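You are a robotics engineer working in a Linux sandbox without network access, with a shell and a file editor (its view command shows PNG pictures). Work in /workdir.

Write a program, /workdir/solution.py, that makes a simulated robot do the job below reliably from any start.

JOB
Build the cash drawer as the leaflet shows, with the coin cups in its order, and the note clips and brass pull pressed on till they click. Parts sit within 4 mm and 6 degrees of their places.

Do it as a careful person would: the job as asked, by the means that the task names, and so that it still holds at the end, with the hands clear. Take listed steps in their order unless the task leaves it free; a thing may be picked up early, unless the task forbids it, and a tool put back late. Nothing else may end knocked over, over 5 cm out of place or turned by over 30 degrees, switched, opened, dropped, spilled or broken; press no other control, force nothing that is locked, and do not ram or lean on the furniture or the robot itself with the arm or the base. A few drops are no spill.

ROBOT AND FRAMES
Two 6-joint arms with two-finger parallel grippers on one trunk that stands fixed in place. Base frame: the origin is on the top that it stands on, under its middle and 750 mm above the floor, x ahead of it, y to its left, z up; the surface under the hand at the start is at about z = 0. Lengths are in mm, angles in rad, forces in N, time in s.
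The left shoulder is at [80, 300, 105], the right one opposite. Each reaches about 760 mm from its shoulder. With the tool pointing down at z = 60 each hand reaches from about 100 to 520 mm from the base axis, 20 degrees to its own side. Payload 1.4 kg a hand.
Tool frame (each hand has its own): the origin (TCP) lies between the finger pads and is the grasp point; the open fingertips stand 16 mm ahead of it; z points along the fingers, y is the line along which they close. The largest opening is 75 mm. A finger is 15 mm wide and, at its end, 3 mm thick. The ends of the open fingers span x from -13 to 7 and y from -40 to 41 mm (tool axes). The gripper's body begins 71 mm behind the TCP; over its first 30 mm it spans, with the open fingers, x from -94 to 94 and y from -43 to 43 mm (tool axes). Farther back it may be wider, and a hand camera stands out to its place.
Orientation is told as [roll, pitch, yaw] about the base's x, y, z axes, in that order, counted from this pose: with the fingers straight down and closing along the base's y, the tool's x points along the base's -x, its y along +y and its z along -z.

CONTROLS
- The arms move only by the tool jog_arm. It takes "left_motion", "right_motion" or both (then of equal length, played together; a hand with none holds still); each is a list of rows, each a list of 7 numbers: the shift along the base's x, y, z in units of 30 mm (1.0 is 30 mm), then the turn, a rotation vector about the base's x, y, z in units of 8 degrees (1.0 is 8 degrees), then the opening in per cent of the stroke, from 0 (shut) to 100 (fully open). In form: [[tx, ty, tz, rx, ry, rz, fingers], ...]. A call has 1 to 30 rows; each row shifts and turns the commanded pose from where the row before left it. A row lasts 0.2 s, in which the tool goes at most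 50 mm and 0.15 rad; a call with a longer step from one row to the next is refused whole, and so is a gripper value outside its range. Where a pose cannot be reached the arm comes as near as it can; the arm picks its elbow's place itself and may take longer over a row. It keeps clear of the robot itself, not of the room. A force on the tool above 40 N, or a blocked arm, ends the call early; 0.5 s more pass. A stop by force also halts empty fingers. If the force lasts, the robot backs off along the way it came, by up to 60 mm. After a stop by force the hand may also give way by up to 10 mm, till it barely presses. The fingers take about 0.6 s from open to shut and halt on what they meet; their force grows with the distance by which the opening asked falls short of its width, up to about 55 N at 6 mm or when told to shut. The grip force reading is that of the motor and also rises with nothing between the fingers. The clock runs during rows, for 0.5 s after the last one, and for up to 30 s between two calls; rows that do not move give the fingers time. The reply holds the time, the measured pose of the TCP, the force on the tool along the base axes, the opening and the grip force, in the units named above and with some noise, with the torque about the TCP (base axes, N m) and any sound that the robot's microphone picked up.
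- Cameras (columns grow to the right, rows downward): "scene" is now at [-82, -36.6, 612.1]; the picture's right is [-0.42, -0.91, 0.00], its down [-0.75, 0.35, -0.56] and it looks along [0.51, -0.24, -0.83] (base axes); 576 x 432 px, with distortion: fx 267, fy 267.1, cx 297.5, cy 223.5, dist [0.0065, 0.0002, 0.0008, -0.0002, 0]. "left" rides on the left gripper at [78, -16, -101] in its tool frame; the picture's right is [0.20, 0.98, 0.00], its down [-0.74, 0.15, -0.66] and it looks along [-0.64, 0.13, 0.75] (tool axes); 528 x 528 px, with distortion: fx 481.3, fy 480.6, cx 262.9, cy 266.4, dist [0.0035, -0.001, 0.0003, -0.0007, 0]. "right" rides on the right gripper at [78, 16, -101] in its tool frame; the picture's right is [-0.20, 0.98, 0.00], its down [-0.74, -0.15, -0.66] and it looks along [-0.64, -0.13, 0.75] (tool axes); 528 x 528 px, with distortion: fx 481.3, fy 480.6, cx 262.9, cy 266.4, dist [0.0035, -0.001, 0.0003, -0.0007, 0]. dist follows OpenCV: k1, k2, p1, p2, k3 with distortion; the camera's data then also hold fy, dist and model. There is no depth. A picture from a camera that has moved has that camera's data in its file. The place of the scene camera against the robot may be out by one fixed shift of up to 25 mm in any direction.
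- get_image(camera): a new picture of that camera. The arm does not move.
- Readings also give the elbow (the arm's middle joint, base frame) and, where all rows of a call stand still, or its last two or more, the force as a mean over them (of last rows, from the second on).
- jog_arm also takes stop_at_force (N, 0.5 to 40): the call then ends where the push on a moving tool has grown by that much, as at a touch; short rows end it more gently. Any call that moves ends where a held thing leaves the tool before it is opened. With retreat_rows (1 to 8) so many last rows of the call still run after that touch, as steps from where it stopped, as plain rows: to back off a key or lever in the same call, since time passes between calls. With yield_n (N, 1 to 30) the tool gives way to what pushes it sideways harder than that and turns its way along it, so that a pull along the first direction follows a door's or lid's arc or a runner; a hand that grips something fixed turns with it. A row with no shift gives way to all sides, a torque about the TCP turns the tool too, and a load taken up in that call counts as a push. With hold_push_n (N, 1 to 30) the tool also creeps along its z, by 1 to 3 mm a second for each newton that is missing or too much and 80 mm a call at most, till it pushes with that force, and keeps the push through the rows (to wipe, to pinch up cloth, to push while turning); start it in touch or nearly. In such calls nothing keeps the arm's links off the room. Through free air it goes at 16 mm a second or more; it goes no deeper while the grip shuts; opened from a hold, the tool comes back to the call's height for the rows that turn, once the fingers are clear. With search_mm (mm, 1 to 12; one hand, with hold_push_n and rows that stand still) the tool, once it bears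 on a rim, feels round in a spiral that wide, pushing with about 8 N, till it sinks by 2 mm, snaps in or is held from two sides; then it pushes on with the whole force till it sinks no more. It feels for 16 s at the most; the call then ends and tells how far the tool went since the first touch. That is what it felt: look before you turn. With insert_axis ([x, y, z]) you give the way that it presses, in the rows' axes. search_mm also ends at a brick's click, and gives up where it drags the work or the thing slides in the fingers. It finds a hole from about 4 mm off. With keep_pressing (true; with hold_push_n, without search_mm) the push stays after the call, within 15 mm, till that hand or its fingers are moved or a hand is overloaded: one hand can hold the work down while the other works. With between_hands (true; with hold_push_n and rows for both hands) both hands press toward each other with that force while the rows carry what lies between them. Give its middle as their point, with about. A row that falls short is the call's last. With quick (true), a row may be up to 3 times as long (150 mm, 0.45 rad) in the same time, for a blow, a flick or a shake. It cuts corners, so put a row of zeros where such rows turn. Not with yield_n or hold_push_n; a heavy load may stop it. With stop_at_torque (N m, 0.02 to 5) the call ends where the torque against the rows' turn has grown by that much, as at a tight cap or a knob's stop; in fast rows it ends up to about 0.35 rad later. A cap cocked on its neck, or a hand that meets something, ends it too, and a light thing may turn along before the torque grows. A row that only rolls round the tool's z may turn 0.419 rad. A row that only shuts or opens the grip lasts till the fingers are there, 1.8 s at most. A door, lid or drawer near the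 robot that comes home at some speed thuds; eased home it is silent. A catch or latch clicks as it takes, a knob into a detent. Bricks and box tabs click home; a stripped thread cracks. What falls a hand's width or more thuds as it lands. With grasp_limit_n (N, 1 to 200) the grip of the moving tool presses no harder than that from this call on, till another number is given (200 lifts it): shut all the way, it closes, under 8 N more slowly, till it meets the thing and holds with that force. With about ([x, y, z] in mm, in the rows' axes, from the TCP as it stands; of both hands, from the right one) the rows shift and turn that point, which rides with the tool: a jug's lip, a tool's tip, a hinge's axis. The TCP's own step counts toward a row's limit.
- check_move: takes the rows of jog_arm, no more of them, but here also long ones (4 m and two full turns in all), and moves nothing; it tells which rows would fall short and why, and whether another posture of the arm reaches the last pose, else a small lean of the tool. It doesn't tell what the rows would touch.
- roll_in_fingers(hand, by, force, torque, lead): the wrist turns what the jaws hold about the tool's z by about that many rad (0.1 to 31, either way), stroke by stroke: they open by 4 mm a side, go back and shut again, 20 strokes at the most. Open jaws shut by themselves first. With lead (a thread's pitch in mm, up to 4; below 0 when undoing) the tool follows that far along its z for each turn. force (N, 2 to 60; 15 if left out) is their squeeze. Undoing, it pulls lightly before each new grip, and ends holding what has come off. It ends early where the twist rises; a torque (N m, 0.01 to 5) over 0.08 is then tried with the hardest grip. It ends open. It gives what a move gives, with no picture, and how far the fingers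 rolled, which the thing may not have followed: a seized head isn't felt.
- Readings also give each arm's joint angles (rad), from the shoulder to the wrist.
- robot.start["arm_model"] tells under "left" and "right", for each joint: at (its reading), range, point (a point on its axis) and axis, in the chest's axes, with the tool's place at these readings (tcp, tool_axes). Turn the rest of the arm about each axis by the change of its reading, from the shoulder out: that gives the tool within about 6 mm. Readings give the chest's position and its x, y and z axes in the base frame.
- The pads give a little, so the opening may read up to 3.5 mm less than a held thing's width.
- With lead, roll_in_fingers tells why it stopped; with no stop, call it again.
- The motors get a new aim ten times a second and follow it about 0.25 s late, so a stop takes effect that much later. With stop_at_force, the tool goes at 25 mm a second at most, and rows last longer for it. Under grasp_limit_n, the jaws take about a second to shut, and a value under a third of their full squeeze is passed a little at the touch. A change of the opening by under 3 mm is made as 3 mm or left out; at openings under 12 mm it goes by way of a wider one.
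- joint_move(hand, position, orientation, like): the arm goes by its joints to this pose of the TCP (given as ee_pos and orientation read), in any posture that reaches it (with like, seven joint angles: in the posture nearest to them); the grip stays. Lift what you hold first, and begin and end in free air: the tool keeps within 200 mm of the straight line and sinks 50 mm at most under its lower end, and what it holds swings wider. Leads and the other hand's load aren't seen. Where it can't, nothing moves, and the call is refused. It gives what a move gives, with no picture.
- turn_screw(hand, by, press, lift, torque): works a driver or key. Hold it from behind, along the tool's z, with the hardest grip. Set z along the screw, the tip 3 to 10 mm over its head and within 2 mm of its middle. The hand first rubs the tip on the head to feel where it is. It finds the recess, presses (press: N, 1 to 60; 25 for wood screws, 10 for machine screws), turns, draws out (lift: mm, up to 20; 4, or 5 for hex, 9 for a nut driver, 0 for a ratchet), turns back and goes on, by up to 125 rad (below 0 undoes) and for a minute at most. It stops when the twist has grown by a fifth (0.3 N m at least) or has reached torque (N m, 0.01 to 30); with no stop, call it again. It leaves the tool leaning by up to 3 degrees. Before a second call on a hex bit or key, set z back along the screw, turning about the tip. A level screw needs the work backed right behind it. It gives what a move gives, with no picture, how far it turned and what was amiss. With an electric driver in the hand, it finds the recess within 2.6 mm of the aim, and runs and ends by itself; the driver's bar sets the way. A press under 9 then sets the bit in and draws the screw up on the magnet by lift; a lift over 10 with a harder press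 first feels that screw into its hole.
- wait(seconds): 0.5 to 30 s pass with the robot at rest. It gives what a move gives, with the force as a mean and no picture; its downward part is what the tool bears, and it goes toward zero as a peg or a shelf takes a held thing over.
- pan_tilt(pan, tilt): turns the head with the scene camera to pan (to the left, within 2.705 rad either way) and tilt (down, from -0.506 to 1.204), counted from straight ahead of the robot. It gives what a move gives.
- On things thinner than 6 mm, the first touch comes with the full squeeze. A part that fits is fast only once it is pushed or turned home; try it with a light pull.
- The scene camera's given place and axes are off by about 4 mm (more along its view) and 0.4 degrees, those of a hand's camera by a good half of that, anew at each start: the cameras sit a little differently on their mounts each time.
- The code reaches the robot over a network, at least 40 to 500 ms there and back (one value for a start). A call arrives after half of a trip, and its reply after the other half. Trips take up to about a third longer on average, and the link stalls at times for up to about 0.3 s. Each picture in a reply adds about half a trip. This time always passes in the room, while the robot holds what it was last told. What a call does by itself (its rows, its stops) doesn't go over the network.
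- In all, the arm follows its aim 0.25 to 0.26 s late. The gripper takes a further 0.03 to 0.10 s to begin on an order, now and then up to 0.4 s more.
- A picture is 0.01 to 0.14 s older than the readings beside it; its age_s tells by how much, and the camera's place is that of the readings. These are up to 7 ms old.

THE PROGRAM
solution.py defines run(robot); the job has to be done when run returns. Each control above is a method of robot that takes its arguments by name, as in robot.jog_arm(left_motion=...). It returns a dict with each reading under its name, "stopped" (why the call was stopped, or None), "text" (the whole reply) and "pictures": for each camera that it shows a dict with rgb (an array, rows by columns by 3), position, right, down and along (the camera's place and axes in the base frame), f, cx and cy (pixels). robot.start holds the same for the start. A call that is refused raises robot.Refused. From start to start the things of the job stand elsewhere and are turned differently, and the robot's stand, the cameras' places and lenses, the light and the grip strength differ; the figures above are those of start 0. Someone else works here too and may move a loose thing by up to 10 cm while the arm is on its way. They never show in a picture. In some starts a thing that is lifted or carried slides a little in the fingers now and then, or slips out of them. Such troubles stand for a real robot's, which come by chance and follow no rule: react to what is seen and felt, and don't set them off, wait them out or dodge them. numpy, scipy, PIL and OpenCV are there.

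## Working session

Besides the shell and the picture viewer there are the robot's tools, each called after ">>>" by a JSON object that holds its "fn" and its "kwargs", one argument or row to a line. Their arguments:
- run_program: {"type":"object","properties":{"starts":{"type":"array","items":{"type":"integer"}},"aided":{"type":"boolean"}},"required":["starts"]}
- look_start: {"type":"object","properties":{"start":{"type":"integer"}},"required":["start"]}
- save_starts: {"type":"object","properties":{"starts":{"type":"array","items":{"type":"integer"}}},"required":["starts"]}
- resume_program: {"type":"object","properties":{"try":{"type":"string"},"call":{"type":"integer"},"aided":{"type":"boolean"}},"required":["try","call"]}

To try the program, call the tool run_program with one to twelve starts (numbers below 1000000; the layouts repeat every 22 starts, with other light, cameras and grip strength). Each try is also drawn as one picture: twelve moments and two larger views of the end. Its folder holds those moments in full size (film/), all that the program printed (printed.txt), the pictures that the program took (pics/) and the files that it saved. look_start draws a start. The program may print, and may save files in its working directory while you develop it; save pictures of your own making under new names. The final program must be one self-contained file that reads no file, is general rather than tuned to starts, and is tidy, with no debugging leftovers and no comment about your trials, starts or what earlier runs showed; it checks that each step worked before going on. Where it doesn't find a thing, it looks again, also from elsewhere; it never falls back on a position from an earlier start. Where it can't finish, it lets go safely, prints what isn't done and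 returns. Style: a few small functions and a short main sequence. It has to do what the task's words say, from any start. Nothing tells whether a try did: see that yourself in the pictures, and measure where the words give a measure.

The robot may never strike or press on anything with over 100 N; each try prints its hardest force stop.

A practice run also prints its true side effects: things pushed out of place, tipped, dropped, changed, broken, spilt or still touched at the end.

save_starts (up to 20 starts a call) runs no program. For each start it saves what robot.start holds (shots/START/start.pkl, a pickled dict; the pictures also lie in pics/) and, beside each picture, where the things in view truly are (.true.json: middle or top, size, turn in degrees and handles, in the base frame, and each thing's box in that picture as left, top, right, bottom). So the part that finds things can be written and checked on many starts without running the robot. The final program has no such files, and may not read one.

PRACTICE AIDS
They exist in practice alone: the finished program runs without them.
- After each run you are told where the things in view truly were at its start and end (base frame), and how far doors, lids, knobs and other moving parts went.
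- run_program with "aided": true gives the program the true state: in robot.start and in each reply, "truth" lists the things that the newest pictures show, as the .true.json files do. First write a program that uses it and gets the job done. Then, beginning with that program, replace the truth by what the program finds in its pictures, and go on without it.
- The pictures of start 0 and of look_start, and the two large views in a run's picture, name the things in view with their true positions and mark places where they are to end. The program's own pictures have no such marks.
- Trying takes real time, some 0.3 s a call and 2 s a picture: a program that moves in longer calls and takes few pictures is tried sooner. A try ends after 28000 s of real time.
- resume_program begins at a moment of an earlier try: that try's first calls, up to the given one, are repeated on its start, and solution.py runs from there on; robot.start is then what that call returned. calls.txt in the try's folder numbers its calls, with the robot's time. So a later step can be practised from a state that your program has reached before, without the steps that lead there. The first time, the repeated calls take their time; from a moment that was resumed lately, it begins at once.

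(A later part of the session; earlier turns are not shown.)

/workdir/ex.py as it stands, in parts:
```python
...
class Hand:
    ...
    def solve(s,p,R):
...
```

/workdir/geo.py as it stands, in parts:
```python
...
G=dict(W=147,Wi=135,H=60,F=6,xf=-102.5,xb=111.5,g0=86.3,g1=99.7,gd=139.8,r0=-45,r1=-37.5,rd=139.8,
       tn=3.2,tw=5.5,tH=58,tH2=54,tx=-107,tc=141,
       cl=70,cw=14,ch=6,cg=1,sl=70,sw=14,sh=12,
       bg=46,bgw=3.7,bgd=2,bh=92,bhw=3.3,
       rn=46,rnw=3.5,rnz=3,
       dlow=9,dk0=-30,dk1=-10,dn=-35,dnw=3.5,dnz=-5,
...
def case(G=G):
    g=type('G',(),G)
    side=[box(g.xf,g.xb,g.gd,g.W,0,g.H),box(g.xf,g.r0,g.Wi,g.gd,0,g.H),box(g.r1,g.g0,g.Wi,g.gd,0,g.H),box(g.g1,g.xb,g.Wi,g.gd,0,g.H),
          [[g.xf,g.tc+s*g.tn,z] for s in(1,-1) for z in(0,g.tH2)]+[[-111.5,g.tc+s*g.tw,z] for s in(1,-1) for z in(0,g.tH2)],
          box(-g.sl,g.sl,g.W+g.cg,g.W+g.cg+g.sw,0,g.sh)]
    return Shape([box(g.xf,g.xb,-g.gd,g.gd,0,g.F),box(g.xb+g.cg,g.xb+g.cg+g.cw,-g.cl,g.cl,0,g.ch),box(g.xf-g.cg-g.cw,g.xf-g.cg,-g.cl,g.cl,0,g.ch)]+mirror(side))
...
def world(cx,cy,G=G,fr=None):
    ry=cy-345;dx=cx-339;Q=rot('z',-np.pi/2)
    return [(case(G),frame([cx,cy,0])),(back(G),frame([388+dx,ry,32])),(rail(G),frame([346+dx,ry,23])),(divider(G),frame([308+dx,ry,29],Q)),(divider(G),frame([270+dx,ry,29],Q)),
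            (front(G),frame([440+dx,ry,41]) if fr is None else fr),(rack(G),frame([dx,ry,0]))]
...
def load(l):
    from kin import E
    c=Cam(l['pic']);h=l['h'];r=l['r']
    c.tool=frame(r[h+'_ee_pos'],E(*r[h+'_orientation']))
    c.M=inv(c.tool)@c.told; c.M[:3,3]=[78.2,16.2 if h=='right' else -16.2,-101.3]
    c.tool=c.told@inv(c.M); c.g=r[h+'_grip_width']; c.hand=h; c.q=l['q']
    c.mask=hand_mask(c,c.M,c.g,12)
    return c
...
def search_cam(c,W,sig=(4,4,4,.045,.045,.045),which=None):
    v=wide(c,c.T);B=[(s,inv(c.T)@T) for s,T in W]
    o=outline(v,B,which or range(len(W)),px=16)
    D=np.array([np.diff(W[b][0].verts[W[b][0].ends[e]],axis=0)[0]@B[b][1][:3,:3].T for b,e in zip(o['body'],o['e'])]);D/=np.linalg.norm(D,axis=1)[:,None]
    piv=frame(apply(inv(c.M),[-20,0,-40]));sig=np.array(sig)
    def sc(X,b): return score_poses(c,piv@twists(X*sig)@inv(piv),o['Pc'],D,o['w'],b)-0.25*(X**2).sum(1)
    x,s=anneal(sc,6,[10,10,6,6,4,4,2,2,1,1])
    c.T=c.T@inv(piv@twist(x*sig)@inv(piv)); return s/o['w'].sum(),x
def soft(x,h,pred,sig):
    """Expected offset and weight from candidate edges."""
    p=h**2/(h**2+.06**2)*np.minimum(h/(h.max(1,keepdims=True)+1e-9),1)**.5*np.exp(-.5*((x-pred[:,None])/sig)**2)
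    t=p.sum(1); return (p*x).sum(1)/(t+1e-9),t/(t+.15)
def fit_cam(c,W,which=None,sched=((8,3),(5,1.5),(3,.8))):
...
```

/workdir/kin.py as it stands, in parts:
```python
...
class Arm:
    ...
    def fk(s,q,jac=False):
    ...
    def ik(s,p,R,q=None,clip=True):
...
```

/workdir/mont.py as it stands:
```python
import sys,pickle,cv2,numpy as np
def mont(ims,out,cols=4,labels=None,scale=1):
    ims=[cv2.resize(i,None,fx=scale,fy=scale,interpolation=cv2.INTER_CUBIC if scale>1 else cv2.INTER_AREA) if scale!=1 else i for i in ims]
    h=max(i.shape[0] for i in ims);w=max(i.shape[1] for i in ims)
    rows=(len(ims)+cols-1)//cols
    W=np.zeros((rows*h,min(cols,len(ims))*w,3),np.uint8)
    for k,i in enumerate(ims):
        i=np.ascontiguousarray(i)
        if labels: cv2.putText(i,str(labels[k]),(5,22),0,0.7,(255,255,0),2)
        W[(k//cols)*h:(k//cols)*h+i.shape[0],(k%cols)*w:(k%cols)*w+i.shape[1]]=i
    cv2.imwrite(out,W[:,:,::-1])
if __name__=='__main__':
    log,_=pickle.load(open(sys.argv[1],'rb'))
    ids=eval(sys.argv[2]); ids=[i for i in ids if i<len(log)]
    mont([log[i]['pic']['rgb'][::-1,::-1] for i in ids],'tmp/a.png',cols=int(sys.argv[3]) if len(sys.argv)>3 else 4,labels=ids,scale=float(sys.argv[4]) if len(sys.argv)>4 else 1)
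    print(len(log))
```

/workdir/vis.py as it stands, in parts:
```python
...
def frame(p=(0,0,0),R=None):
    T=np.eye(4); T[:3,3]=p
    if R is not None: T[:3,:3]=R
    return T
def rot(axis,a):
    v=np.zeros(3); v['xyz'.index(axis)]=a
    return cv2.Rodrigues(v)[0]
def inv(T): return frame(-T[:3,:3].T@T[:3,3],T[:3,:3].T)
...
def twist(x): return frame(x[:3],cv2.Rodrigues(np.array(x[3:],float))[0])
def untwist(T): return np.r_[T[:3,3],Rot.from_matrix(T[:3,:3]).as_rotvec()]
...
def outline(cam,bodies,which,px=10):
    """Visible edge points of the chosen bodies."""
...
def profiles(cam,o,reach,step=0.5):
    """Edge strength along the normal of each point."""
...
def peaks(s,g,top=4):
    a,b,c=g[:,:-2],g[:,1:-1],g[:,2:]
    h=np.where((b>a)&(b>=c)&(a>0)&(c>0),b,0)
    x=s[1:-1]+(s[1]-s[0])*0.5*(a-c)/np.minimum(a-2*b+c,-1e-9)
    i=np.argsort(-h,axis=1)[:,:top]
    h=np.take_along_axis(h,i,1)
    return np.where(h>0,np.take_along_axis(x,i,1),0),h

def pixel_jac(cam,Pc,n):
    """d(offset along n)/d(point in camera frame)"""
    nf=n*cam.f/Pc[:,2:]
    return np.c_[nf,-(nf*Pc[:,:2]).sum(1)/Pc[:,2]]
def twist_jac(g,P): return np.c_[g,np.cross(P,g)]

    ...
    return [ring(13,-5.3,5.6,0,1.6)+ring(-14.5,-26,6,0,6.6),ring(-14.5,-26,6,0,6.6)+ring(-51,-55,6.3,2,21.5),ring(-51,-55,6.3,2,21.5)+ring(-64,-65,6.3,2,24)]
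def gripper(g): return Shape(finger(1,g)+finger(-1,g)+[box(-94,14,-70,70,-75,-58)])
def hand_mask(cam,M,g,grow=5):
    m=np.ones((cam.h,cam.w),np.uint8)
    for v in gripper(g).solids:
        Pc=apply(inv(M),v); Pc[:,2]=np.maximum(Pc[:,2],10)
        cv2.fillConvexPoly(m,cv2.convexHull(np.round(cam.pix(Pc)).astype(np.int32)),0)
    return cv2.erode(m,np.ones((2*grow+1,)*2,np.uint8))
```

View /workdir/tmp/a.png

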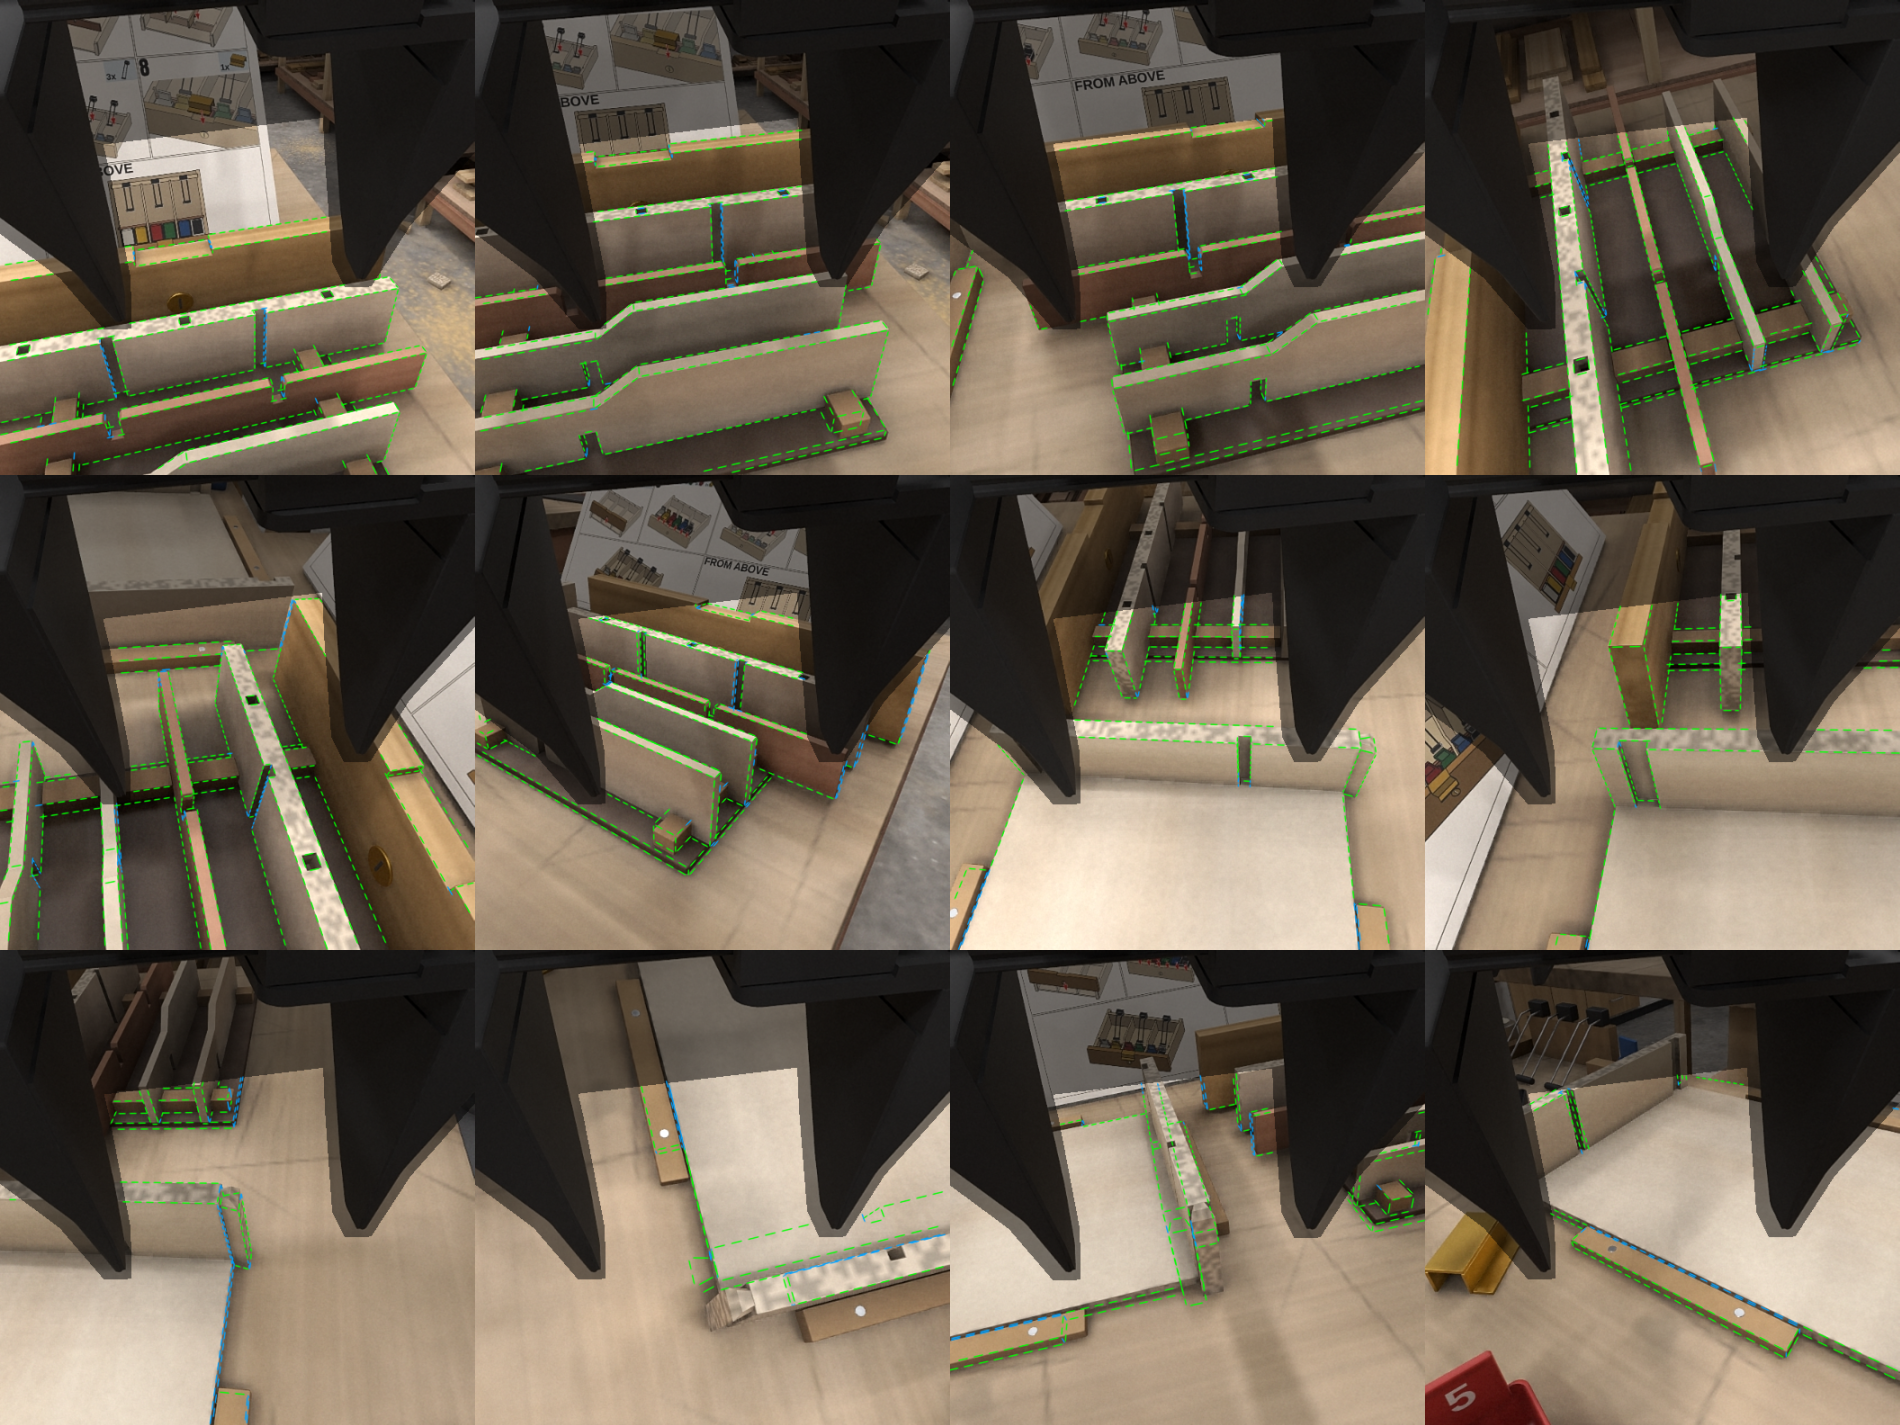

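```bash
cd /workdir; sed -i 's/box(-94,14,-70,70,-75,-58)/box(-94,14,-70,70,-80,-68)/' vis.py
sed -i 's/box(g.xf,g.r0,g.Wi,g.gd,0,g.H),box(g.r1,g.g0,g.Wi,g.gd,0,g.H),box(g.g1,g.xb,g.Wi,g.gd,0,g.H)/box(g.xf,g.r0,g.Wi,g.gd,g.F,g.H),box(g.r1,g.g0,g.Wi,g.gd,g.F,g.H),box(g.g1,g.xb,g.Wi,g.gd,g.F,g.H)/; s/cl=70,/cl=66,/' geo.py
cat > t3.py <<'EOF'
import pickle,time
from geo import *
from kin import Arm
from mont import mont
np.set_printoptions(precision=1,suppress=True,linewidth=170)
out=[]
for run,W,ids in (('005_start3',world(339,-15),range(17)),('006_start1',world(339,-215,fr=frame([141,-439,35],rot('z',np.radians(185)))),list(range(0,13))+list(range(17,34)))):
    log,st=pickle.load(open(f'runs/{run}/log.pkl','rb'));a=Arm(st['arm_model']['right'])
    cams=[load(log[i]) for i in ids]
    for c in cams: c.q,_=a.ik(c.tool[:3,3],c.tool[:3,:3],c.q,clip=False)
    dq=np.zeros(6)
    for rnd in range(2):
        D=[]
        for i,c in zip(ids,cams):
            c.T=frame(*a.fk(c.q+dq))@c.M
            s,x=search_cam(c,W,(4,4,4,.05,.05,.05) if rnd==0 else (3,3,3,.015,.015,.015));o,f,r=fit_cam(c,W)
            T=c.T@inv(c.M);q,_=a.ik(T[:3,3],T[:3,:3],c.q,clip=False)
            D.append(q-c.q);c.ok=(s,f,r)
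            if rnd: print(i,'%.2f %.2f %.2f %3d'%(s,f,r,len(o['w'])),np.degrees(c.q).round(),np.degrees(q-c.q))
        dq=np.median(D,0);print(np.degrees(dq))
    for c in cams:c._maps={}
    out.append(cams)
pickle.dump(out,open('tmp/cams.pkl','wb'))
EOF
python3 t3.py
```

```text
[-0.5 -6.   4.3 -5.1 -0.3  0.9]
0 0.43 0.80 0.42 473 [-14.  -1.  96.  79.  89. -14.] [-1.9 -6.3  4.7 -5.5 -0.7 -0.6]
1 0.42 0.80 0.47 412 [  2.   3. 100.  68.  90.   2.] [-0.2 -6.9  5.9 -6.2 -0.3  1.4]
2 0.40 0.80 0.39 276 [-26.  11.  93.  69.  87. -25.] [-2.4 -6.1  6.  -6.9 -0.8 -1. ]
3 0.34 0.70 0.53 486 [-18. -12. 118.  66.  87. -18.] [-3.7 -6.6  3.8 -4.2 -1.6 -2.5]
4 0.31 0.70 0.70 507 [  1. -14. 121.  65.  90.   0.] [-0.5 -7.9  4.5 -4.1 -0.5  0.6]
5 0.32 0.80 0.37 307 [-32.  -6. 115.  65.  87. -31.] [-4.1 -5.7  3.8 -4.7 -1.3 -2.7]
6 0.42 0.76 0.46 705 [ -2.   2. 103.  75.  88.  87.] [-1.  -6.6  5.7 -6.5 -0.2  0.5]
7 0.36 0.76 0.52 659 [  1.   5. 100.  75.  91. -88.] [-0.7 -7.2  6.7 -6.8 -0.7  0.9]
8 0.37 0.74 0.62 574 [ 10. -24. 126.  70. 100.  54.] [ 1.7 -7.5  3.2 -2.8  0.2  3. ]
9 0.25 0.73 0.57 526 [-45.  -8. 114.  74.  73. -90.] [-6.1 -3.8  3.  -4.2 -1.4 -5.2]
10 0.21 0.71 0.63 488 [29.  7. 91. 81. 88. 98.] [ 2.3 -5.3  5.1 -6.7  0.6  4.3]
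11 0.10 0.55 0.70 295 [21. 27. 75. 79. 93. 92.] [-0.4 -6.8  6.3 -6.4 -3.7  0.7]
12 0.21 0.67 0.67 483 [ 31.   1. 107.  73.  93. 101.] [ 2.7 -5.5  4.4 -5.8  0.1  4.8]
13 0.09 0.67 0.65 335 [ 39. -11. 118.  73.  93. 109.] [ 4.9 -5.6  3.  -4.6  0.2  6.8]
14 0.09 0.52 0.69 201 [ 56.  18.  97.  87. 104. -31.] [ 1.7 -2.   5.  -5.6 -1.3  3.6]
15 0.10 0.68 0.62 368 [ 44. -18. 122.  71.  96.  43.] [ 6.  -5.   2.2 -3.6  0.7  7.3]
16 0.21 0.71 0.71 256 [ 59.   1. 108.  64.  92.  10.] [ 4.  -4.6  3.5 -5.1  0.4  4.7]
[-0.4 -6.1  4.5 -5.5 -0.5  0.9]
[ 0.5 -1.4  1.  -1.6  0.2 -1.5]
0 0.34 0.75 0.28 110 [-55.   1. 105.  76. 107.  94.] [-0.4 -1.8  1.7 -2.3 -0.6 -2.8]
1 0.33 0.80 0.46 128 [-66.  -4. 109.  72.  97.  53.] [-1.8 -1.3  1.2 -1.8 -1.1 -3.9]
2 0.33 0.77 0.57 129 [-47. -16. 113.  82. 102.  93.] [-1.  -2.   0.8 -1.4 -0.6 -3. ]
3 0.15 0.74 0.39 132 [-82. -12. 115.  65.  84. -31.] [-2.9 -1.   1.  -1.7 -1.3 -4.5]
4 0.28 0.75 0.54 227 [-94.  -8. 112.  71.  73. -73.] [-2.6  0.9 -0.3 -1.1 -0.8 -4.9]
5 0.36 0.79 0.53 128 [-47. -25. 121.  85.  97. 103.] [-0.9 -3.7  1.6 -1.7 -0.1 -3.4]
6 0.30 0.68 0.66 466 [-70. -32. 124.  82.  85. -40.] [-4.5 -0.6  0.1 -1.  -1.  -6.6]
7 0.27 0.73 0.62 156 [47. 24. 81. 73. 92. 47.] [ 1.1 -1.9  3.5 -4.   1.3 -1.2]
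8 0.30 0.81 0.37  82 [ 46.  27.  77.  74.  88. -43.] [ 0.3  1.6 -2.5  0.9 -0.3 -2.6]
9 0.33 0.67 0.63 132 [46. 26. 79. 73. 89.  1.] [ 0.7 -0.   0.8 -2.1  0.5 -1.6]
10 0.27 0.69 0.56  70 [ 49.  30.  72.  78.  91. -80.] [ 1.9  0.9 -0.4 -1.1  2.   0.3]
11 0.20 0.66 0.66 146 [49. 28. 77. 76. 92. 88.] [ 1.4 -2.3  3.9 -4.1  0.9 -1.1]
12 0.10 0.55 0.20  92 [16. 13. 97. 71. 90. 16.] [ 0.1 -2.3  0.2 -0.5  0.1 -2.3]
17 0.18 0.62 0.71 292 [-13.  16.  88.  76.  78.  85.] [ 0.5 -3.3  3.1 -2.7 -0.  -1.8]
18 0.25 0.74 0.57 159 [ 41.   6.  94.  83.  91. -24.] [ 0.8  1.5 -1.9 -0.   0.7 -1.5]
19 0.29 0.73 0.52 172 [ 29.  15.  77.  87.  88. -85.] [ 3.2  0.8 -0.9 -1.1  2.7  1.2]
20 0.37 0.67 0.57 249 [37.  3. 96. 79. 90. -0.] [ 0.8  0.2 -1.  -0.   0.6 -1.7]
21 0.27 0.70 0.56 212 [-19.   5.  87.  83.  81. -62.] [-0.7 -1.1  1.  -1.6 -0.4 -2.8]
22 0.23 0.67 0.73 354 [-10. -25. 125.  74.  89.  -4.] [-1.8 -1.6  0.2 -0.3 -1.1 -3.3]
23 0.37 0.60 0.63 241 [ 25.  -1.  89.  85.  87. -28.] [-0.6 -3.4  4.3 -4.3 -0.9 -1.6]
24 0.26 0.66 0.55 325 [ -9.  -5.  99.  86.  89. -25.] [-1.  -0.8  0.  -0.9 -0.7 -3.2]
25 0.40 0.73 0.64 280 [ 44. -24. 113.  79.  90.   3.] [ 1.7  0.1 -1.9  1.1  1.  -1.1]
26 0.24 0.64 0.81 482 [  3. -18. 113.  85.  92.  87.] [ 1.6 -2.1  1.  -1.2  0.4 -0.3]
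27 0.34 0.60 0.77 172 [27. 21. 76. 77. 90. -2.] [ 0.2 -7.5  8.1 -4.9  0.4 -0.3]
28 0.24 0.62 0.73 422 [ 4. 13. 81. 85. 94. 75.] [ 1.2 -3.1  2.6 -2.2  0.  -1.1]
29 0.27 0.68 0.61 245 [ -3.   7.  94.  80.  94. -89.] [ 0.6 -1.   1.3 -2.4  0.1 -1.5]
30 0.21 0.63 0.78 427 [-14.  -0.  99.  84.  80.  75.] [ 0.2 -1.9  1.8 -2.1  0.2 -1.5]
31 0.30 0.62 0.77 499 [ 0. 13. 83. 84. 91. 86.] [ 0.5 -3.4  4.  -3.6  0.4 -1.2]
32 0.25 0.66 0.68 284 [-11.   4.  98.  79.  86. -88.] [ 0.4 -1.7  1.9 -2.7  0.2 -1.6]
33 0.20 0.71 0.54 217 [   3.    4.   87.   82.  102. -117.] [ 0.9 -1.7  1.5 -2.1  0.6 -0.7]
[ 0.3 -1.6  1.  -1.7  0.1 -1.6]
```

```bash
cd /workdir; cat > t4.py <<'EOF'
import pickle
from geo import *
np.set_printoptions(precision=1,suppress=True,linewidth=170)
for cams in pickle.load(open('tmp/cams.pkl','rb')):
    print()
    for i,c in sorted(enumerate(cams),key=lambda x:x[1].q[0]):
        T=c.T@inv(c.M);dp=T[:3,3]-c.tool[:3,3];dr=np.degrees(Rot.from_matrix(T[:3,:3]@c.tool[:3,:3].T).as_rotvec());Z=rot('z',-c.q[0])
        print('%2d %.2f'%(i,c.ok[0]),'q',np.degrees(c.q).round().astype(int),'p',c.tool[:3,3].round().astype(int),'dp',dp,'dr',dr,'| arm plane dp',Z@dp,'dr',Z@dr)
EOF
python3 t4.py
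```

```text
 9 0.25 q [-45  -8 114  74  73 -90] p [ 230 -461  110] dp [ -9.2 -20.9   2.1] dr [-4.1 -5.3 -1.1] | arm plane dp [  8.3 -21.2   2.1] dr [ 0.9 -6.7 -1.1]
 5 0.32 q [-32  -6 115  65  87 -31] p [ 252 -433   99] dp [ -5.4 -14.1   4.6] dr [-3.1 -6.1 -1.2] | arm plane dp [  2.8 -14.9   4.6] dr [ 0.6 -6.8 -1.2]
 2 0.40 q [-26  11  93  69  87 -25] p [ 337 -447  120] dp [ -3.7 -11.1   4.6] dr [-2.7 -6.5 -1.3] | arm plane dp [  1.5 -11.6   4.6] dr [ 0.4 -7.  -1.3]
 3 0.34 q [-18 -12 118  66  87 -18] p [ 256 -369  110] dp [ -2.6 -10.4   5. ] dr [-1.4 -7.1 -1. ] | arm plane dp [  0.7 -10.7   5. ] dr [ 0.8 -7.2 -1. ]
 0 0.43 q [-14  -1  96  79  89 -14] p [ 300 -369  166] dp [-1.7 -6.3  4.9] dr [-1.3 -7.  -1.2] | arm plane dp [-0.1 -6.5  4.9] dr [ 0.5 -7.1 -1.2]
 6 0.42 q [ -2   2 103  75  88  87] p [ 342 -259  124] dp [ 1.3 -4.3  5.2] dr [-0.1 -7.3 -1.4] | arm plane dp [ 1.5 -4.3  5.2] dr [ 0.1 -7.3 -1.4]
 4 0.31 q [  1 -14 121  65  90   0] p [ 257 -297  103] dp [-2.3 -0.   4.2] dr [ 0.6 -7.5 -1. ] | arm plane dp [-2.3  0.   4.2] dr [ 0.5 -7.5 -1. ]
 7 0.36 q [  1   5 100  75  91 -88] p [ 356 -340  124] dp [-3.8 -1.8  4. ] dr [ 0.9 -7.3 -1.6] | arm plane dp [-3.8 -1.7  4. ] dr [ 0.7 -7.3 -1.6]
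 1 0.42 q [  2   3 100  68  90   2] p [ 339 -288  126] dp [-1.4  1.1  5. ] dr [ 0.8 -7.1 -1.4] | arm plane dp [-1.3  1.2  5. ] dr [ 0.6 -7.2 -1.4]
 8 0.37 q [ 10 -24 126  70 100  54] p [ 226 -264  107] dp [-0.7  5.8  5.8] dr [ 1.8 -7.5 -1.2] | arm plane dp [0.4 5.8 5.8] dr [ 0.5 -7.7 -1.2]
11 0.10 q [21 27 75 79 93 92] p [ 410 -128  108] dp [-2.1  7.6 18.9] dr [ 6.  -5.2 -0.9] | arm plane dp [ 0.8  7.9 18.9] dr [ 3.7 -7.  -0.9]
10 0.21 q [29  7 91 81 88 98] p [ 312 -105  152] dp [-0.7 11.9  5.4] dr [ 3.1 -5.9 -2. ] | arm plane dp [ 5.1 10.8  5.4] dr [-0.1 -6.7 -2. ]
12 0.21 q [ 31   1 107  73  93 101] p [ 282 -127  106] dp [-1.4 13.6  6.5] dr [ 3.8 -6.  -2.1] | arm plane dp [ 5.8 12.4  6.5] dr [ 0.3 -7.1 -2.1]
13 0.09 q [ 39 -11 118  73  93 109] p [ 221 -125  107] dp [-6.3 18.4  9.2] dr [ 5.1 -5.5 -1.9] | arm plane dp [ 6.7 18.3  9.2] dr [ 0.5 -7.5 -1.9]
15 0.10 q [ 44 -18 122  71  96  43] p [ 181 -164  111] dp [-10.   20.3   5.1] dr [ 5.6 -4.6 -1.3] | arm plane dp [ 7.1 21.5  5.1] dr [ 0.7 -7.2 -1.3]
14 0.09 q [ 56  18  97  87 104 -31] p [ 241 -147  107] dp [-12.1   4.7 -16.9] dr [ 2.9 -1.9 -2. ] | arm plane dp [ -3.   12.6 -16.9] dr [ 0.1 -3.5 -2. ]
16 0.21 q [ 59   1 108  64  92  10] p [195 -74 103] dp [-15.1  15.5   4.5] dr [ 5.8 -2.8 -0.7] | arm plane dp [ 5.4 21.   4.5] dr [ 0.6 -6.4 -0.7]

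 4 0.28 q [-94  -8 112  71  73 -73] p [  51 -545  121] dp [-10.7  -9.4  -1.8] dr [-2.  -0.2  2.1] | arm plane dp [ 10.1 -10.   -1.8] dr [ 0.4 -1.9  2.1]
 3 0.15 q [-82 -12 115  65  84 -31] p [  88 -525  121] dp [-10.1  -5.9  -0.3] dr [-2.3 -0.5  1.8] | arm plane dp [  4.4 -10.9  -0.3] dr [ 0.2 -2.3  1.8]
 6 0.30 q [-70 -32 124  82  85 -40] p [  88 -417  134] dp [-8.2 -8.9  0.2] dr [-1.9 -0.8  2.1] | arm plane dp [  5.5 -10.8   0.2] dr [ 0.1 -2.1  2.1]
 1 0.33 q [-66  -4 109  72  97  53] p [ 172 -518  121] dp [-5.8 -3.1  0.1] dr [-1.1 -1.3  2.1] | arm plane dp [ 0.5 -6.6  0.1] dr [ 0.7 -1.5  2.1]
 0 0.34 q [-55   1 105  76 107  94] p [ 210 -526  111] dp [-0.   0.2  0.4] dr [-0.9 -1.5  2.3] | arm plane dp [-0.2  0.1  0.4] dr [ 0.7 -1.6  2.3]
 5 0.36 q [-47 -25 121  85  97 103] p [ 188 -406  134] dp [-3.   0.9  2.1] dr [-2.4 -2.3  2.5] | arm plane dp [-2.7 -1.5  2.1] dr [ 0.1 -3.3  2.5]
 2 0.33 q [-47 -16 113  82 102  93] p [ 204 -442  139] dp [-1.6 -0.9  2.9] dr [-1.1 -1.7  1.9] | arm plane dp [-0.4 -1.8  2.9] dr [ 0.5 -2.   1.9]
17 0.27 q [-19   5  87  83  81 -62] p [ 328 -407  175] dp [ 2.4 -4.6  1.1] dr [-0.6 -2.1  2.1] | arm plane dp [ 3.8 -3.5  1.1] dr [ 0.1 -2.2  2.1]
26 0.21 q [-14   0  99  84  80  75] p [ 317 -290  162] dp [-1.   0.3 -0.6] dr [-0.8 -2.4  1.7] | arm plane dp [-1.1  0.  -0.6] dr [-0.2 -2.6  1.7]
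13 0.18 q [-13  16  88  76  78  85] p [ 410 -302  128] dp [-4.3  4.1  4.9] dr [-0.7 -3.2  2.3] | arm plane dp [-5.1  3.   4.9] dr [-0.  -3.3  2.3]
28 0.25 q [-11   4  98  79  86 -88] p [ 333 -386  135] dp [ 4.4  0.6 -0.4] dr [-0.7 -2.5  1.9] | arm plane dp [ 4.2  1.4 -0.4] dr [-0.2 -2.5  1.9]
18 0.23 q [-10 -25 125  74  89  -4] p [ 202 -326  120] dp [-0.3 -4.1  2.7] dr [ 0.2 -1.9  1.6] | arm plane dp [ 0.4 -4.1  2.7] dr [ 0.6 -1.9  1.6]
20 0.26 q [ -9  -5  99  86  89 -25] p [ 261 -349  173] dp [ 2.9 -4.2  1.8] dr [ 0.3 -1.8  2.3] | arm plane dp [ 3.5 -3.7  1.8] dr [ 0.6 -1.7  2.3]
25 0.27 q [ -3   7  94  80  94 -89] p [ 354 -371  145] dp [ 5.9  2.4 -0.6] dr [-0.2 -2.   2. ] | arm plane dp [ 5.8  2.7 -0.6] dr [-0.1 -2.   2. ]
27 0.30 q [ 0 13 83 84 91 86] p [ 386 -259  155] dp [-3.9  1.5  0.3] dr [-0.4 -2.9  1.7] | arm plane dp [-3.9  1.5  0.3] dr [-0.5 -2.9  1.7]
29 0.20 q [   3    4   87   82  102 -117] p [ 393 -356  200] dp [2.4 4.1 3.7] dr [-0.5 -2.1  1.5] | arm plane dp [2.6 4.  3.7] dr [-0.6 -2.1  1.5]
22 0.24 q [  3 -18 113  85  92  87] p [ 246 -253  154] dp [-1.5  4.   1.7] dr [-0.2 -2.4  1.9] | arm plane dp [-1.3  4.1  1.7] dr [-0.3 -2.4  1.9]
24 0.24 q [ 4 13 81 85 94 75] p [ 379 -245  162] dp [-4.9  6.3  4.8] dr [ 0.2 -2.6  2.3] | arm plane dp [-4.4  6.6  4.8] dr [-0.  -2.6  2.3]
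12 0.10 q [16 13 97 71 90 16] p [ 330 -213   98] dp [ 1.2 -1.1  9.6] dr [ 0.6 -2.5  2.5] | arm plane dp [ 0.9 -1.4  9.6] dr [-0.1 -2.6  2.5]
19 0.37 q [ 25  -1  89  85  87 -28] p [ 291 -205  190] dp [ 0.9 -0.8 -4.8] dr [ 2.1 -2.9  1.1] | arm plane dp [ 0.5 -1.1 -4.8] dr [ 0.7 -3.6  1.1]
23 0.34 q [27 21 76 77 90 -2] p [ 368 -146  135] dp [-12.8  -6.7   6.5] dr [ 1.5 -4.   0.5] | arm plane dp [-14.4  -0.2   6.5] dr [-0.5 -4.3  0.5]
15 0.29 q [ 29  15  77  87  88 -85] p [ 373 -171  168] dp [ 3.1 14.7  1.4] dr [-1.7 -2.4  1.9] | arm plane dp [ 9.8 11.4  1.4] dr [-2.7 -1.3  1.9]
16 0.37 q [37  3 96 79 90  0] p [ 259 -150  149] dp [3.1 2.6 3. ] dr [-0.1 -1.1  2.4] | arm plane dp [4.1 0.2 3. ] dr [-0.7 -0.8  2.4]
14 0.25 q [ 41   6  94  83  91 -24] p [ 261 -150  146] dp [6.4 6.7 0.8] dr [-0.2 -0.7  2.3] | arm plane dp [9.2 0.9 0.8] dr [-0.6 -0.4  2.3]
21 0.40 q [ 44 -24 113  79  90   3] p [ 177 -183  165] dp [0.2 1.5 8. ] dr [-0.4 -1.4  2.6] | arm plane dp [1.2 1.  8. ] dr [-1.3 -0.7  2.6]
 8 0.30 q [ 46  27  77  74  88 -43] p [335 -50  99] dp [4.7 6.8 0.7] dr [0.2 0.  2.9] | arm plane dp [8.1 1.3 0.7] dr [ 0.2 -0.1  2.9]
 9 0.33 q [46 26 79 73 89  1] p [304 -42  93] dp [ 2.7  4.9 -4.4] dr [ 0.5 -1.3  2.2] | arm plane dp [ 5.4  1.4 -4.4] dr [-0.6 -1.3  2.2]
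 7 0.27 q [47 24 81 73 92 47] p [282 -20 100] dp [-1.3  2.  -5.1] dr [ 0.8 -2.5  2.2] | arm plane dp [ 0.6  2.3 -5.1] dr [-1.3 -2.3  2.2]
11 0.20 q [49 28 77 76 92 88] p [290  17  91] dp [-5.6  3.8 -2.8] dr [ 1.3 -2.3  2.4] | arm plane dp [-0.9  6.8 -2.8] dr [-0.8 -2.5  2.4]
10 0.27 q [ 49  30  72  78  91 -80] p [358 -31 103] dp [-1.  10.4 -3. ] dr [-0.9 -1.9  1.5] | arm plane dp [ 7.2  7.6 -3. ] dr [-2.  -0.6  1.5]
```

```bash
cd /workdir; cat > ba.py <<'EOF'
import pickle,time,sys
from geo import *
from kin import Arm
from mont import mont
np.set_printoptions(precision=2,suppress=True,linewidth=170)
def bundle(sets,G,names,free,sched=((8,3),(5,1.5),(4,1.2),(3,.8),(3,.8)),gs=3,verbose=True):
    """sets: list of dict(cams, makers, poses). free: sigma vector per body"""
    for reach,sig in sched:
        n=len(names);rows=[]
        for S in sets:
            S['bo']=n;n+=6*len(S['poses']);S['co']=n;n+=6*len(S['cams'])
        pri=np.zeros(n);pri[:len(names)]=1/gs**2
        for S in sets:
            sh=[m(G) for m in S['makers']]
            dv=[np.array([m({**G,k:G[k]+.001}).verts-s.verts for k in names])/.001 for m,s in zip(S['makers'],sh)]
            for b,f in enumerate(S['free']): pri[S['bo']+6*b:S['bo']+6*b+6]=1/np.maximum(f,1e-6)**2
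            for ci,c in enumerate(S['cams']):
                pri[S['co']+6*ci:S['co']+6*ci+6]=[.05]*3+[3000]*3
                B=[(s,inv(c.T)@T) for s,T in zip(sh,S['poses'])];o=outline(c,B,range(len(B)));c.o=o
                x,h=peaks(*profiles(c,o,reach));g=pixel_jac(c,o['Pc'],o['n']);J=np.zeros((len(g),n))
                J[:,S['co']+6*ci:S['co']+6*ci+6]=twist_jac(g,o['Pc'])
                for b in range(len(B)):
                    m=o['body']==b
                    if not m.any():continue
                    gb=g[m]@B[b][1][:3,:3];J[m,S['bo']+6*b:S['bo']+6*b+6]=twist_jac(gb,o['P'][m])
                    e=sh[b].ends[o['e'][m]];t=o['t'][m][:,None]
                    J[m,:len(names)]=np.einsum('knj,nj->nk',dv[b][:,e[:,0]]*(1-t)+dv[b][:,e[:,1]]*t,gb)
                rows.append((J,x,h,o['w']))
        J,x,h,w0=[np.concatenate(a) for a in zip(*rows)];d=np.zeros(n)
        for it in range(6):
            y,w=soft(x,h,J@d,sig*(1.5-it/10));w=w*w0
            H=J.T@(J*w[:,None])/sig**2+np.diag(pri);d=np.linalg.solve(H,J.T@(w*y)/sig**2)
        sd=np.sqrt(np.diag(np.linalg.inv(H)))
        for i,k in enumerate(names):G[k]+=d[i]
        for S in sets:
            S['poses']=[T@twist(d[S['bo']+6*b:][:6]) for b,T in enumerate(S['poses'])]
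            for ci,c in enumerate(S['cams']):c.T=c.T@inv(twist(d[S['co']+6*ci:][:6]))
        if verbose:print('rms %.2f inl %.2f'%(np.sqrt((w*(y-J@d)**2).sum()/w.sum()),w.sum()/w0.sum()))
    print(', '.join('%s=%.2f(%.2f)'%(k,G[k],s) for k,s in zip(names,sd)))
def arm_fit(a,cams,wts):
    from scipy.optimize import least_squares
    def T(x,c): p,R=a.fk(c.q+x[3:9]);return frame(p+x[:3],R)@c.M@twist(x[9:15])
    def res(x): return np.concatenate([w*untwist(inv(T(x,c))@c.T)*[1,1,1,300,300,300] for c,w in zip(cams,wts)]+[x/np.array([20]*3+[.05]*6+[2.3]*3+[.004]*3)])
    x=least_squares(res,np.zeros(15),loss='soft_l1',f_scale=1.5).x
    return x,lambda c:T(x,c)
if __name__=='__main__':
    sets=[];bf=[1,1,.01,.003,.02,.003]
    for cams,run,W in zip(pickle.load(open('tmp/cams.pkl','rb')),('005_start3','006_start1'),(world(339,-15),world(339,-215,fr=frame([141,-439,35],rot('z',np.radians(185)))))):
        a=Arm(pickle.load(open(f'runs/{run}/log.pkl','rb'))[1]['arm_model']['right'])
        for rep in range(2):
            x,T=arm_fit(a,cams,[min(1,c.ok[0]*4) for c in cams]);print(x[:3],np.degrees(x[3:9]),x[9:12],np.degrees(x[12:]))
            for c in cams:
                c.T=T(c);c.mask=hand_mask(c,c.M,c.g,12);s,_=search_cam(c,W,(1.5,1.5,1.5,.006,.006,.006));fit_cam(c,W);c._maps={}
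        sets.append(dict(cams=cams,arm=a,makers=[case,back,rail,divider,divider,front,rack],poses=[T for s,T in W],free=[[0]*6,bf,bf,[1,1,.01,.02,.003,.003],[1,1,.01,.02,.003,.003],[1,1,.01,.003,.02,.02],[1,1,0,0,0,0]]))
    names=[k for k in G if k not in('tx','tH','W')]
    bundle(sets,G,names,None)
    for S in sets:
        print([untwist(T).round(2)[[0,1,2,5]] for T in S['poses']])
        x,T=arm_fit(S['arm'],S['cams'],[1]*99);print(x[:3],np.degrees(x[3:9]),x[9:12],np.degrees(x[12:]))
        for i,c in enumerate(S['cams']):
            d=inv(T(c))@c.T;d=untwist(c.M@d@inv(c.M));print(i,len(c.o['w']),d[:3],np.degrees(d[3:]))
    pickle.dump((G,[{k:v for k,v in S.items() if k!='makers'} for S in sets]),open('tmp/ba.pkl','wb'))
EOF
time python3 ba.py
```

```text
[-25.62  -2.33   2.21] [-0.26 -0.8   0.97 -7.17 -0.4   1.11] [ 0.67  0.32 -3.06] [-0.17  0.07  0.05]
[-27.36  -3.26   2.25] [-0.01 -0.54  0.82 -7.33 -0.3   1.4 ] [ 1.01  0.73 -3.12] [-0.17  0.07  0.04]
[ -7.77   1.82 -10.43] [ 0.29  0.24 -1.92 -0.37  0.11 -1.75] [-4.21  3.2  -3.1 ] [0.2  0.15 0.22]
[ -7.77   2.13 -10.99] [ 0.15  0.36 -2.54  0.17  0.08 -1.88] [-4.16  2.05 -1.89] [0.23 0.16 0.22]
rms 0.87 inl 0.85
rms 0.52 inl 0.82
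rms 0.49 inl 0.81
rms 0.42 inl 0.78
rms 0.42 inl 0.79
Wi=135.07(0.03), H=59.39(0.08), F=7.31(0.08), xf=-103.40(0.06), xb=111.37(0.13), g0=86.65(0.14), g1=99.20(0.14), gd=139.99(0.06), r0=-45.69(0.09), r1=-39.18(0.09), rd=139.80(3.00), tn=5.10(0.15), tw=5.98(0.07), tH2=56.27(0.16), tc=140.90(0.07), cl=69.12(0.08), cw=16.28(0.06), ch=9.28(0.10), cg=1.45(0.04), sl=68.59(0.10), sw=14.75(0.05), sh=11.30(0.10), bg=46.04(0.05), bgw=3.27(0.04), bgd=2.13(0.10), bh=92.09(0.10), bhw=3.13(0.06), rn=46.08(0.06), rnw=3.53(0.05), rnz=-0.57(0.17), dlow=10.79(0.06), dk0=-27.89(0.14), dk1=-12.06(0.13), dn=-35.98(0.09), dnw=3.59(0.07), dnz=-5.71(0.14), fn=25.69(0.06), fnz=29.89(0.06), fs=141.31(0.17), fsw=4.55(0.11), fsz=18.10(0.35), kx0=248.32(0.68), kx1=460.22(0.74), ky=94.90(0.05), cy=78.23(0.04), cyw=6.87(0.03), cz=16.13(0.06)
[array([339., -15.,   0.,  -0.]), array([ 389.07, -360.43,   32.02,    0.  ]), array([ 347.03, -360.48,   22.99,    0.  ]), array([ 308.91, -360.47,   29.01,   -1.57]), array([ 270.88, -360.55,   29.  ,   -1.57]), array([ 441.17, -360.35,   40.99,   -0.  ]), array([  -0.09, -360.53,    0.  ,    0.  ])]
[-28.79  -3.    -0.75] [ 0.08 -0.27 -0.32 -6.49 -0.12  1.4 ] [ 0.9   0.1  -1.67] [-0.13  0.07  0.04]
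0 472 [-1.33  0.42 -1.19] [ 0.06 -0.02 -0.14]
1 414 [-0.33 -0.38 -0.18] [ 0.   -0.13  0.05]
2 278 [-0.62  0.85 -0.39] [ 0.05 -0.04 -0.07]
3 479 [-0.6  -0.52 -1.05] [ 0.16 -0.16 -0.01]
4 494 [-0.22  0.24 -1.12] [0.18 0.01 0.08]
5 303 [-0.55  0.46 -0.69] [-0.14 -0.05 -0.18]
6 715 [-0.47  0.61 -0.41] [-0.29  0.15 -0.  ]
7 653 [0.17 0.2  0.01] [ 0.28 -0.02  0.26]
8 581 [ 0.15  0.71 -0.59] [-0.07  0.04 -0.01]
9 528 [ 0.01 -0.2   0.17] [-0.05 -0.15 -0.23]
10 452 [-0.37  0.01  0.38] [-0.17 -0.06  0.16]
11 295 [ 1.28 -0.87  0.45] [-0.18  0.01 -0.06]
12 446 [-0.35 -0.24  0.43] [ 0.03 -0.12  0.13]
13 317 [ 0.14 -0.7   0.79] [ 0.18 -0.02  0.17]
14 194 [0.57 0.71 1.02] [-0.73  0.34  0.22]
15 374 [1.13 0.47 0.75] [ 0.21  0.06 -0.14]
16 250 [ 3.08 -2.88  2.42] [ 0.21  0.26 -0.01]
[array([ 339., -215.,    0.,   -0.]), array([ 388.8 , -560.19,   32.  ,   -0.  ]), array([ 346.79, -560.28,   23.  ,    0.  ]), array([ 308.76, -560.07,   29.01,   -1.57]), array([ 270.78, -560.27,   29.  ,   -1.57]), array([ 140.77, -439.29,   35.  ,   -3.06]), array([  -0.08, -560.43,    0.  ,    0.  ])]
[-9.22  2.15 -6.14] [ 0.13  0.03 -1.41 -1.04  0.18 -1.97] [-2.78  0.05 -0.89] [0.13 0.05 0.1 ]
0 106 [ 2.33  0.06 -1.06] [ 0.2   0.87 -0.01]
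1 131 [ 1.84  0.56 -0.36] [-0.22  0.73  0.09]
2 125 [-0.09  0.59 -1.02] [-0.09  0.69  0.38]
3 135 [ 2.    2.09 -0.35] [-1.   -0.2   0.18]
4 228 [-0.18  1.85  2.05] [-1.06 -0.53  0.07]
5 128 [ 0.28  0.18 -0.65] [-0.34  0.58  0.22]
6 473 [-0.3   1.02  0.52] [-0.67 -0.26 -0.07]
7 152 [-0.99 -2.51  1.49] [ 0.65 -0.13  0.15]
8 82 [ 1.87 -0.24  0.46] [ 0.01  0.6  -0.09]
9 130 [ 1.13 -1.35  3.12] [ 0.91  0.28 -0.2 ]
10 67 [1.51 1.23 5.01] [-1.04  0.3   0.33]
11 147 [3.41 0.14 3.14] [ 1.16 -2.61 -1.12]
12 91 [ -6.73 -10.84   1.59] [-1.82  1.34 -2.34]
13 284 [ 1.03 -0.02 -1.61] [-0.16 -0.02 -0.29]
14 162 [-0.11 -0.89  0.72] [0.5  0.38 0.49]
15 177 [-0.51  0.51 -1.48] [0.09 0.66 0.26]
16 242 [ 0.11 -1.92  0.6 ] [0.38 0.18 0.12]
17 227 [-0.91  0.54 -0.06] [ 0.16 -0.24 -0.02]
18 349 [-0.6  -0.65  0.42] [-0.33 -0.28  0.15]
19 227 [ 0.07 -0.06  0.24] [0.65 0.11 0.49]
20 312 [-1.67 -0.13 -0.3 ] [-0.19 -0.34 -0.24]
21 267 [-1.39 -1.32  2.14] [0.51 0.2  0.14]
22 481 [-0.16  0.46 -0.09] [-0.27 -0.26 -0.23]
23 170 [ 1.39 -1.87  0.38] [ 0.71 -0.31  0.53]
24 423 [ 0.44  1.35 -0.88] [-0.01 -0.19 -0.18]
25 250 [-0.58  0.58 -1.1 ] [ 0.14 -0.11  0.07]
26 434 [ 0.04  0.53 -0.91] [-0.19 -0.15 -0.32]
27 489 [-0.93  0.42 -1.2 ] [-0.1  -0.23  0.11]
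28 279 [-0.42  0.21 -0.75] [-0.1  -0.14 -0.01]
29 218 [ 0.69  0.26 -1.09] [ 0.02 -0.05  0.33]
real	0m50.800s
user	0m50.377s
sys	0m2.615s
```

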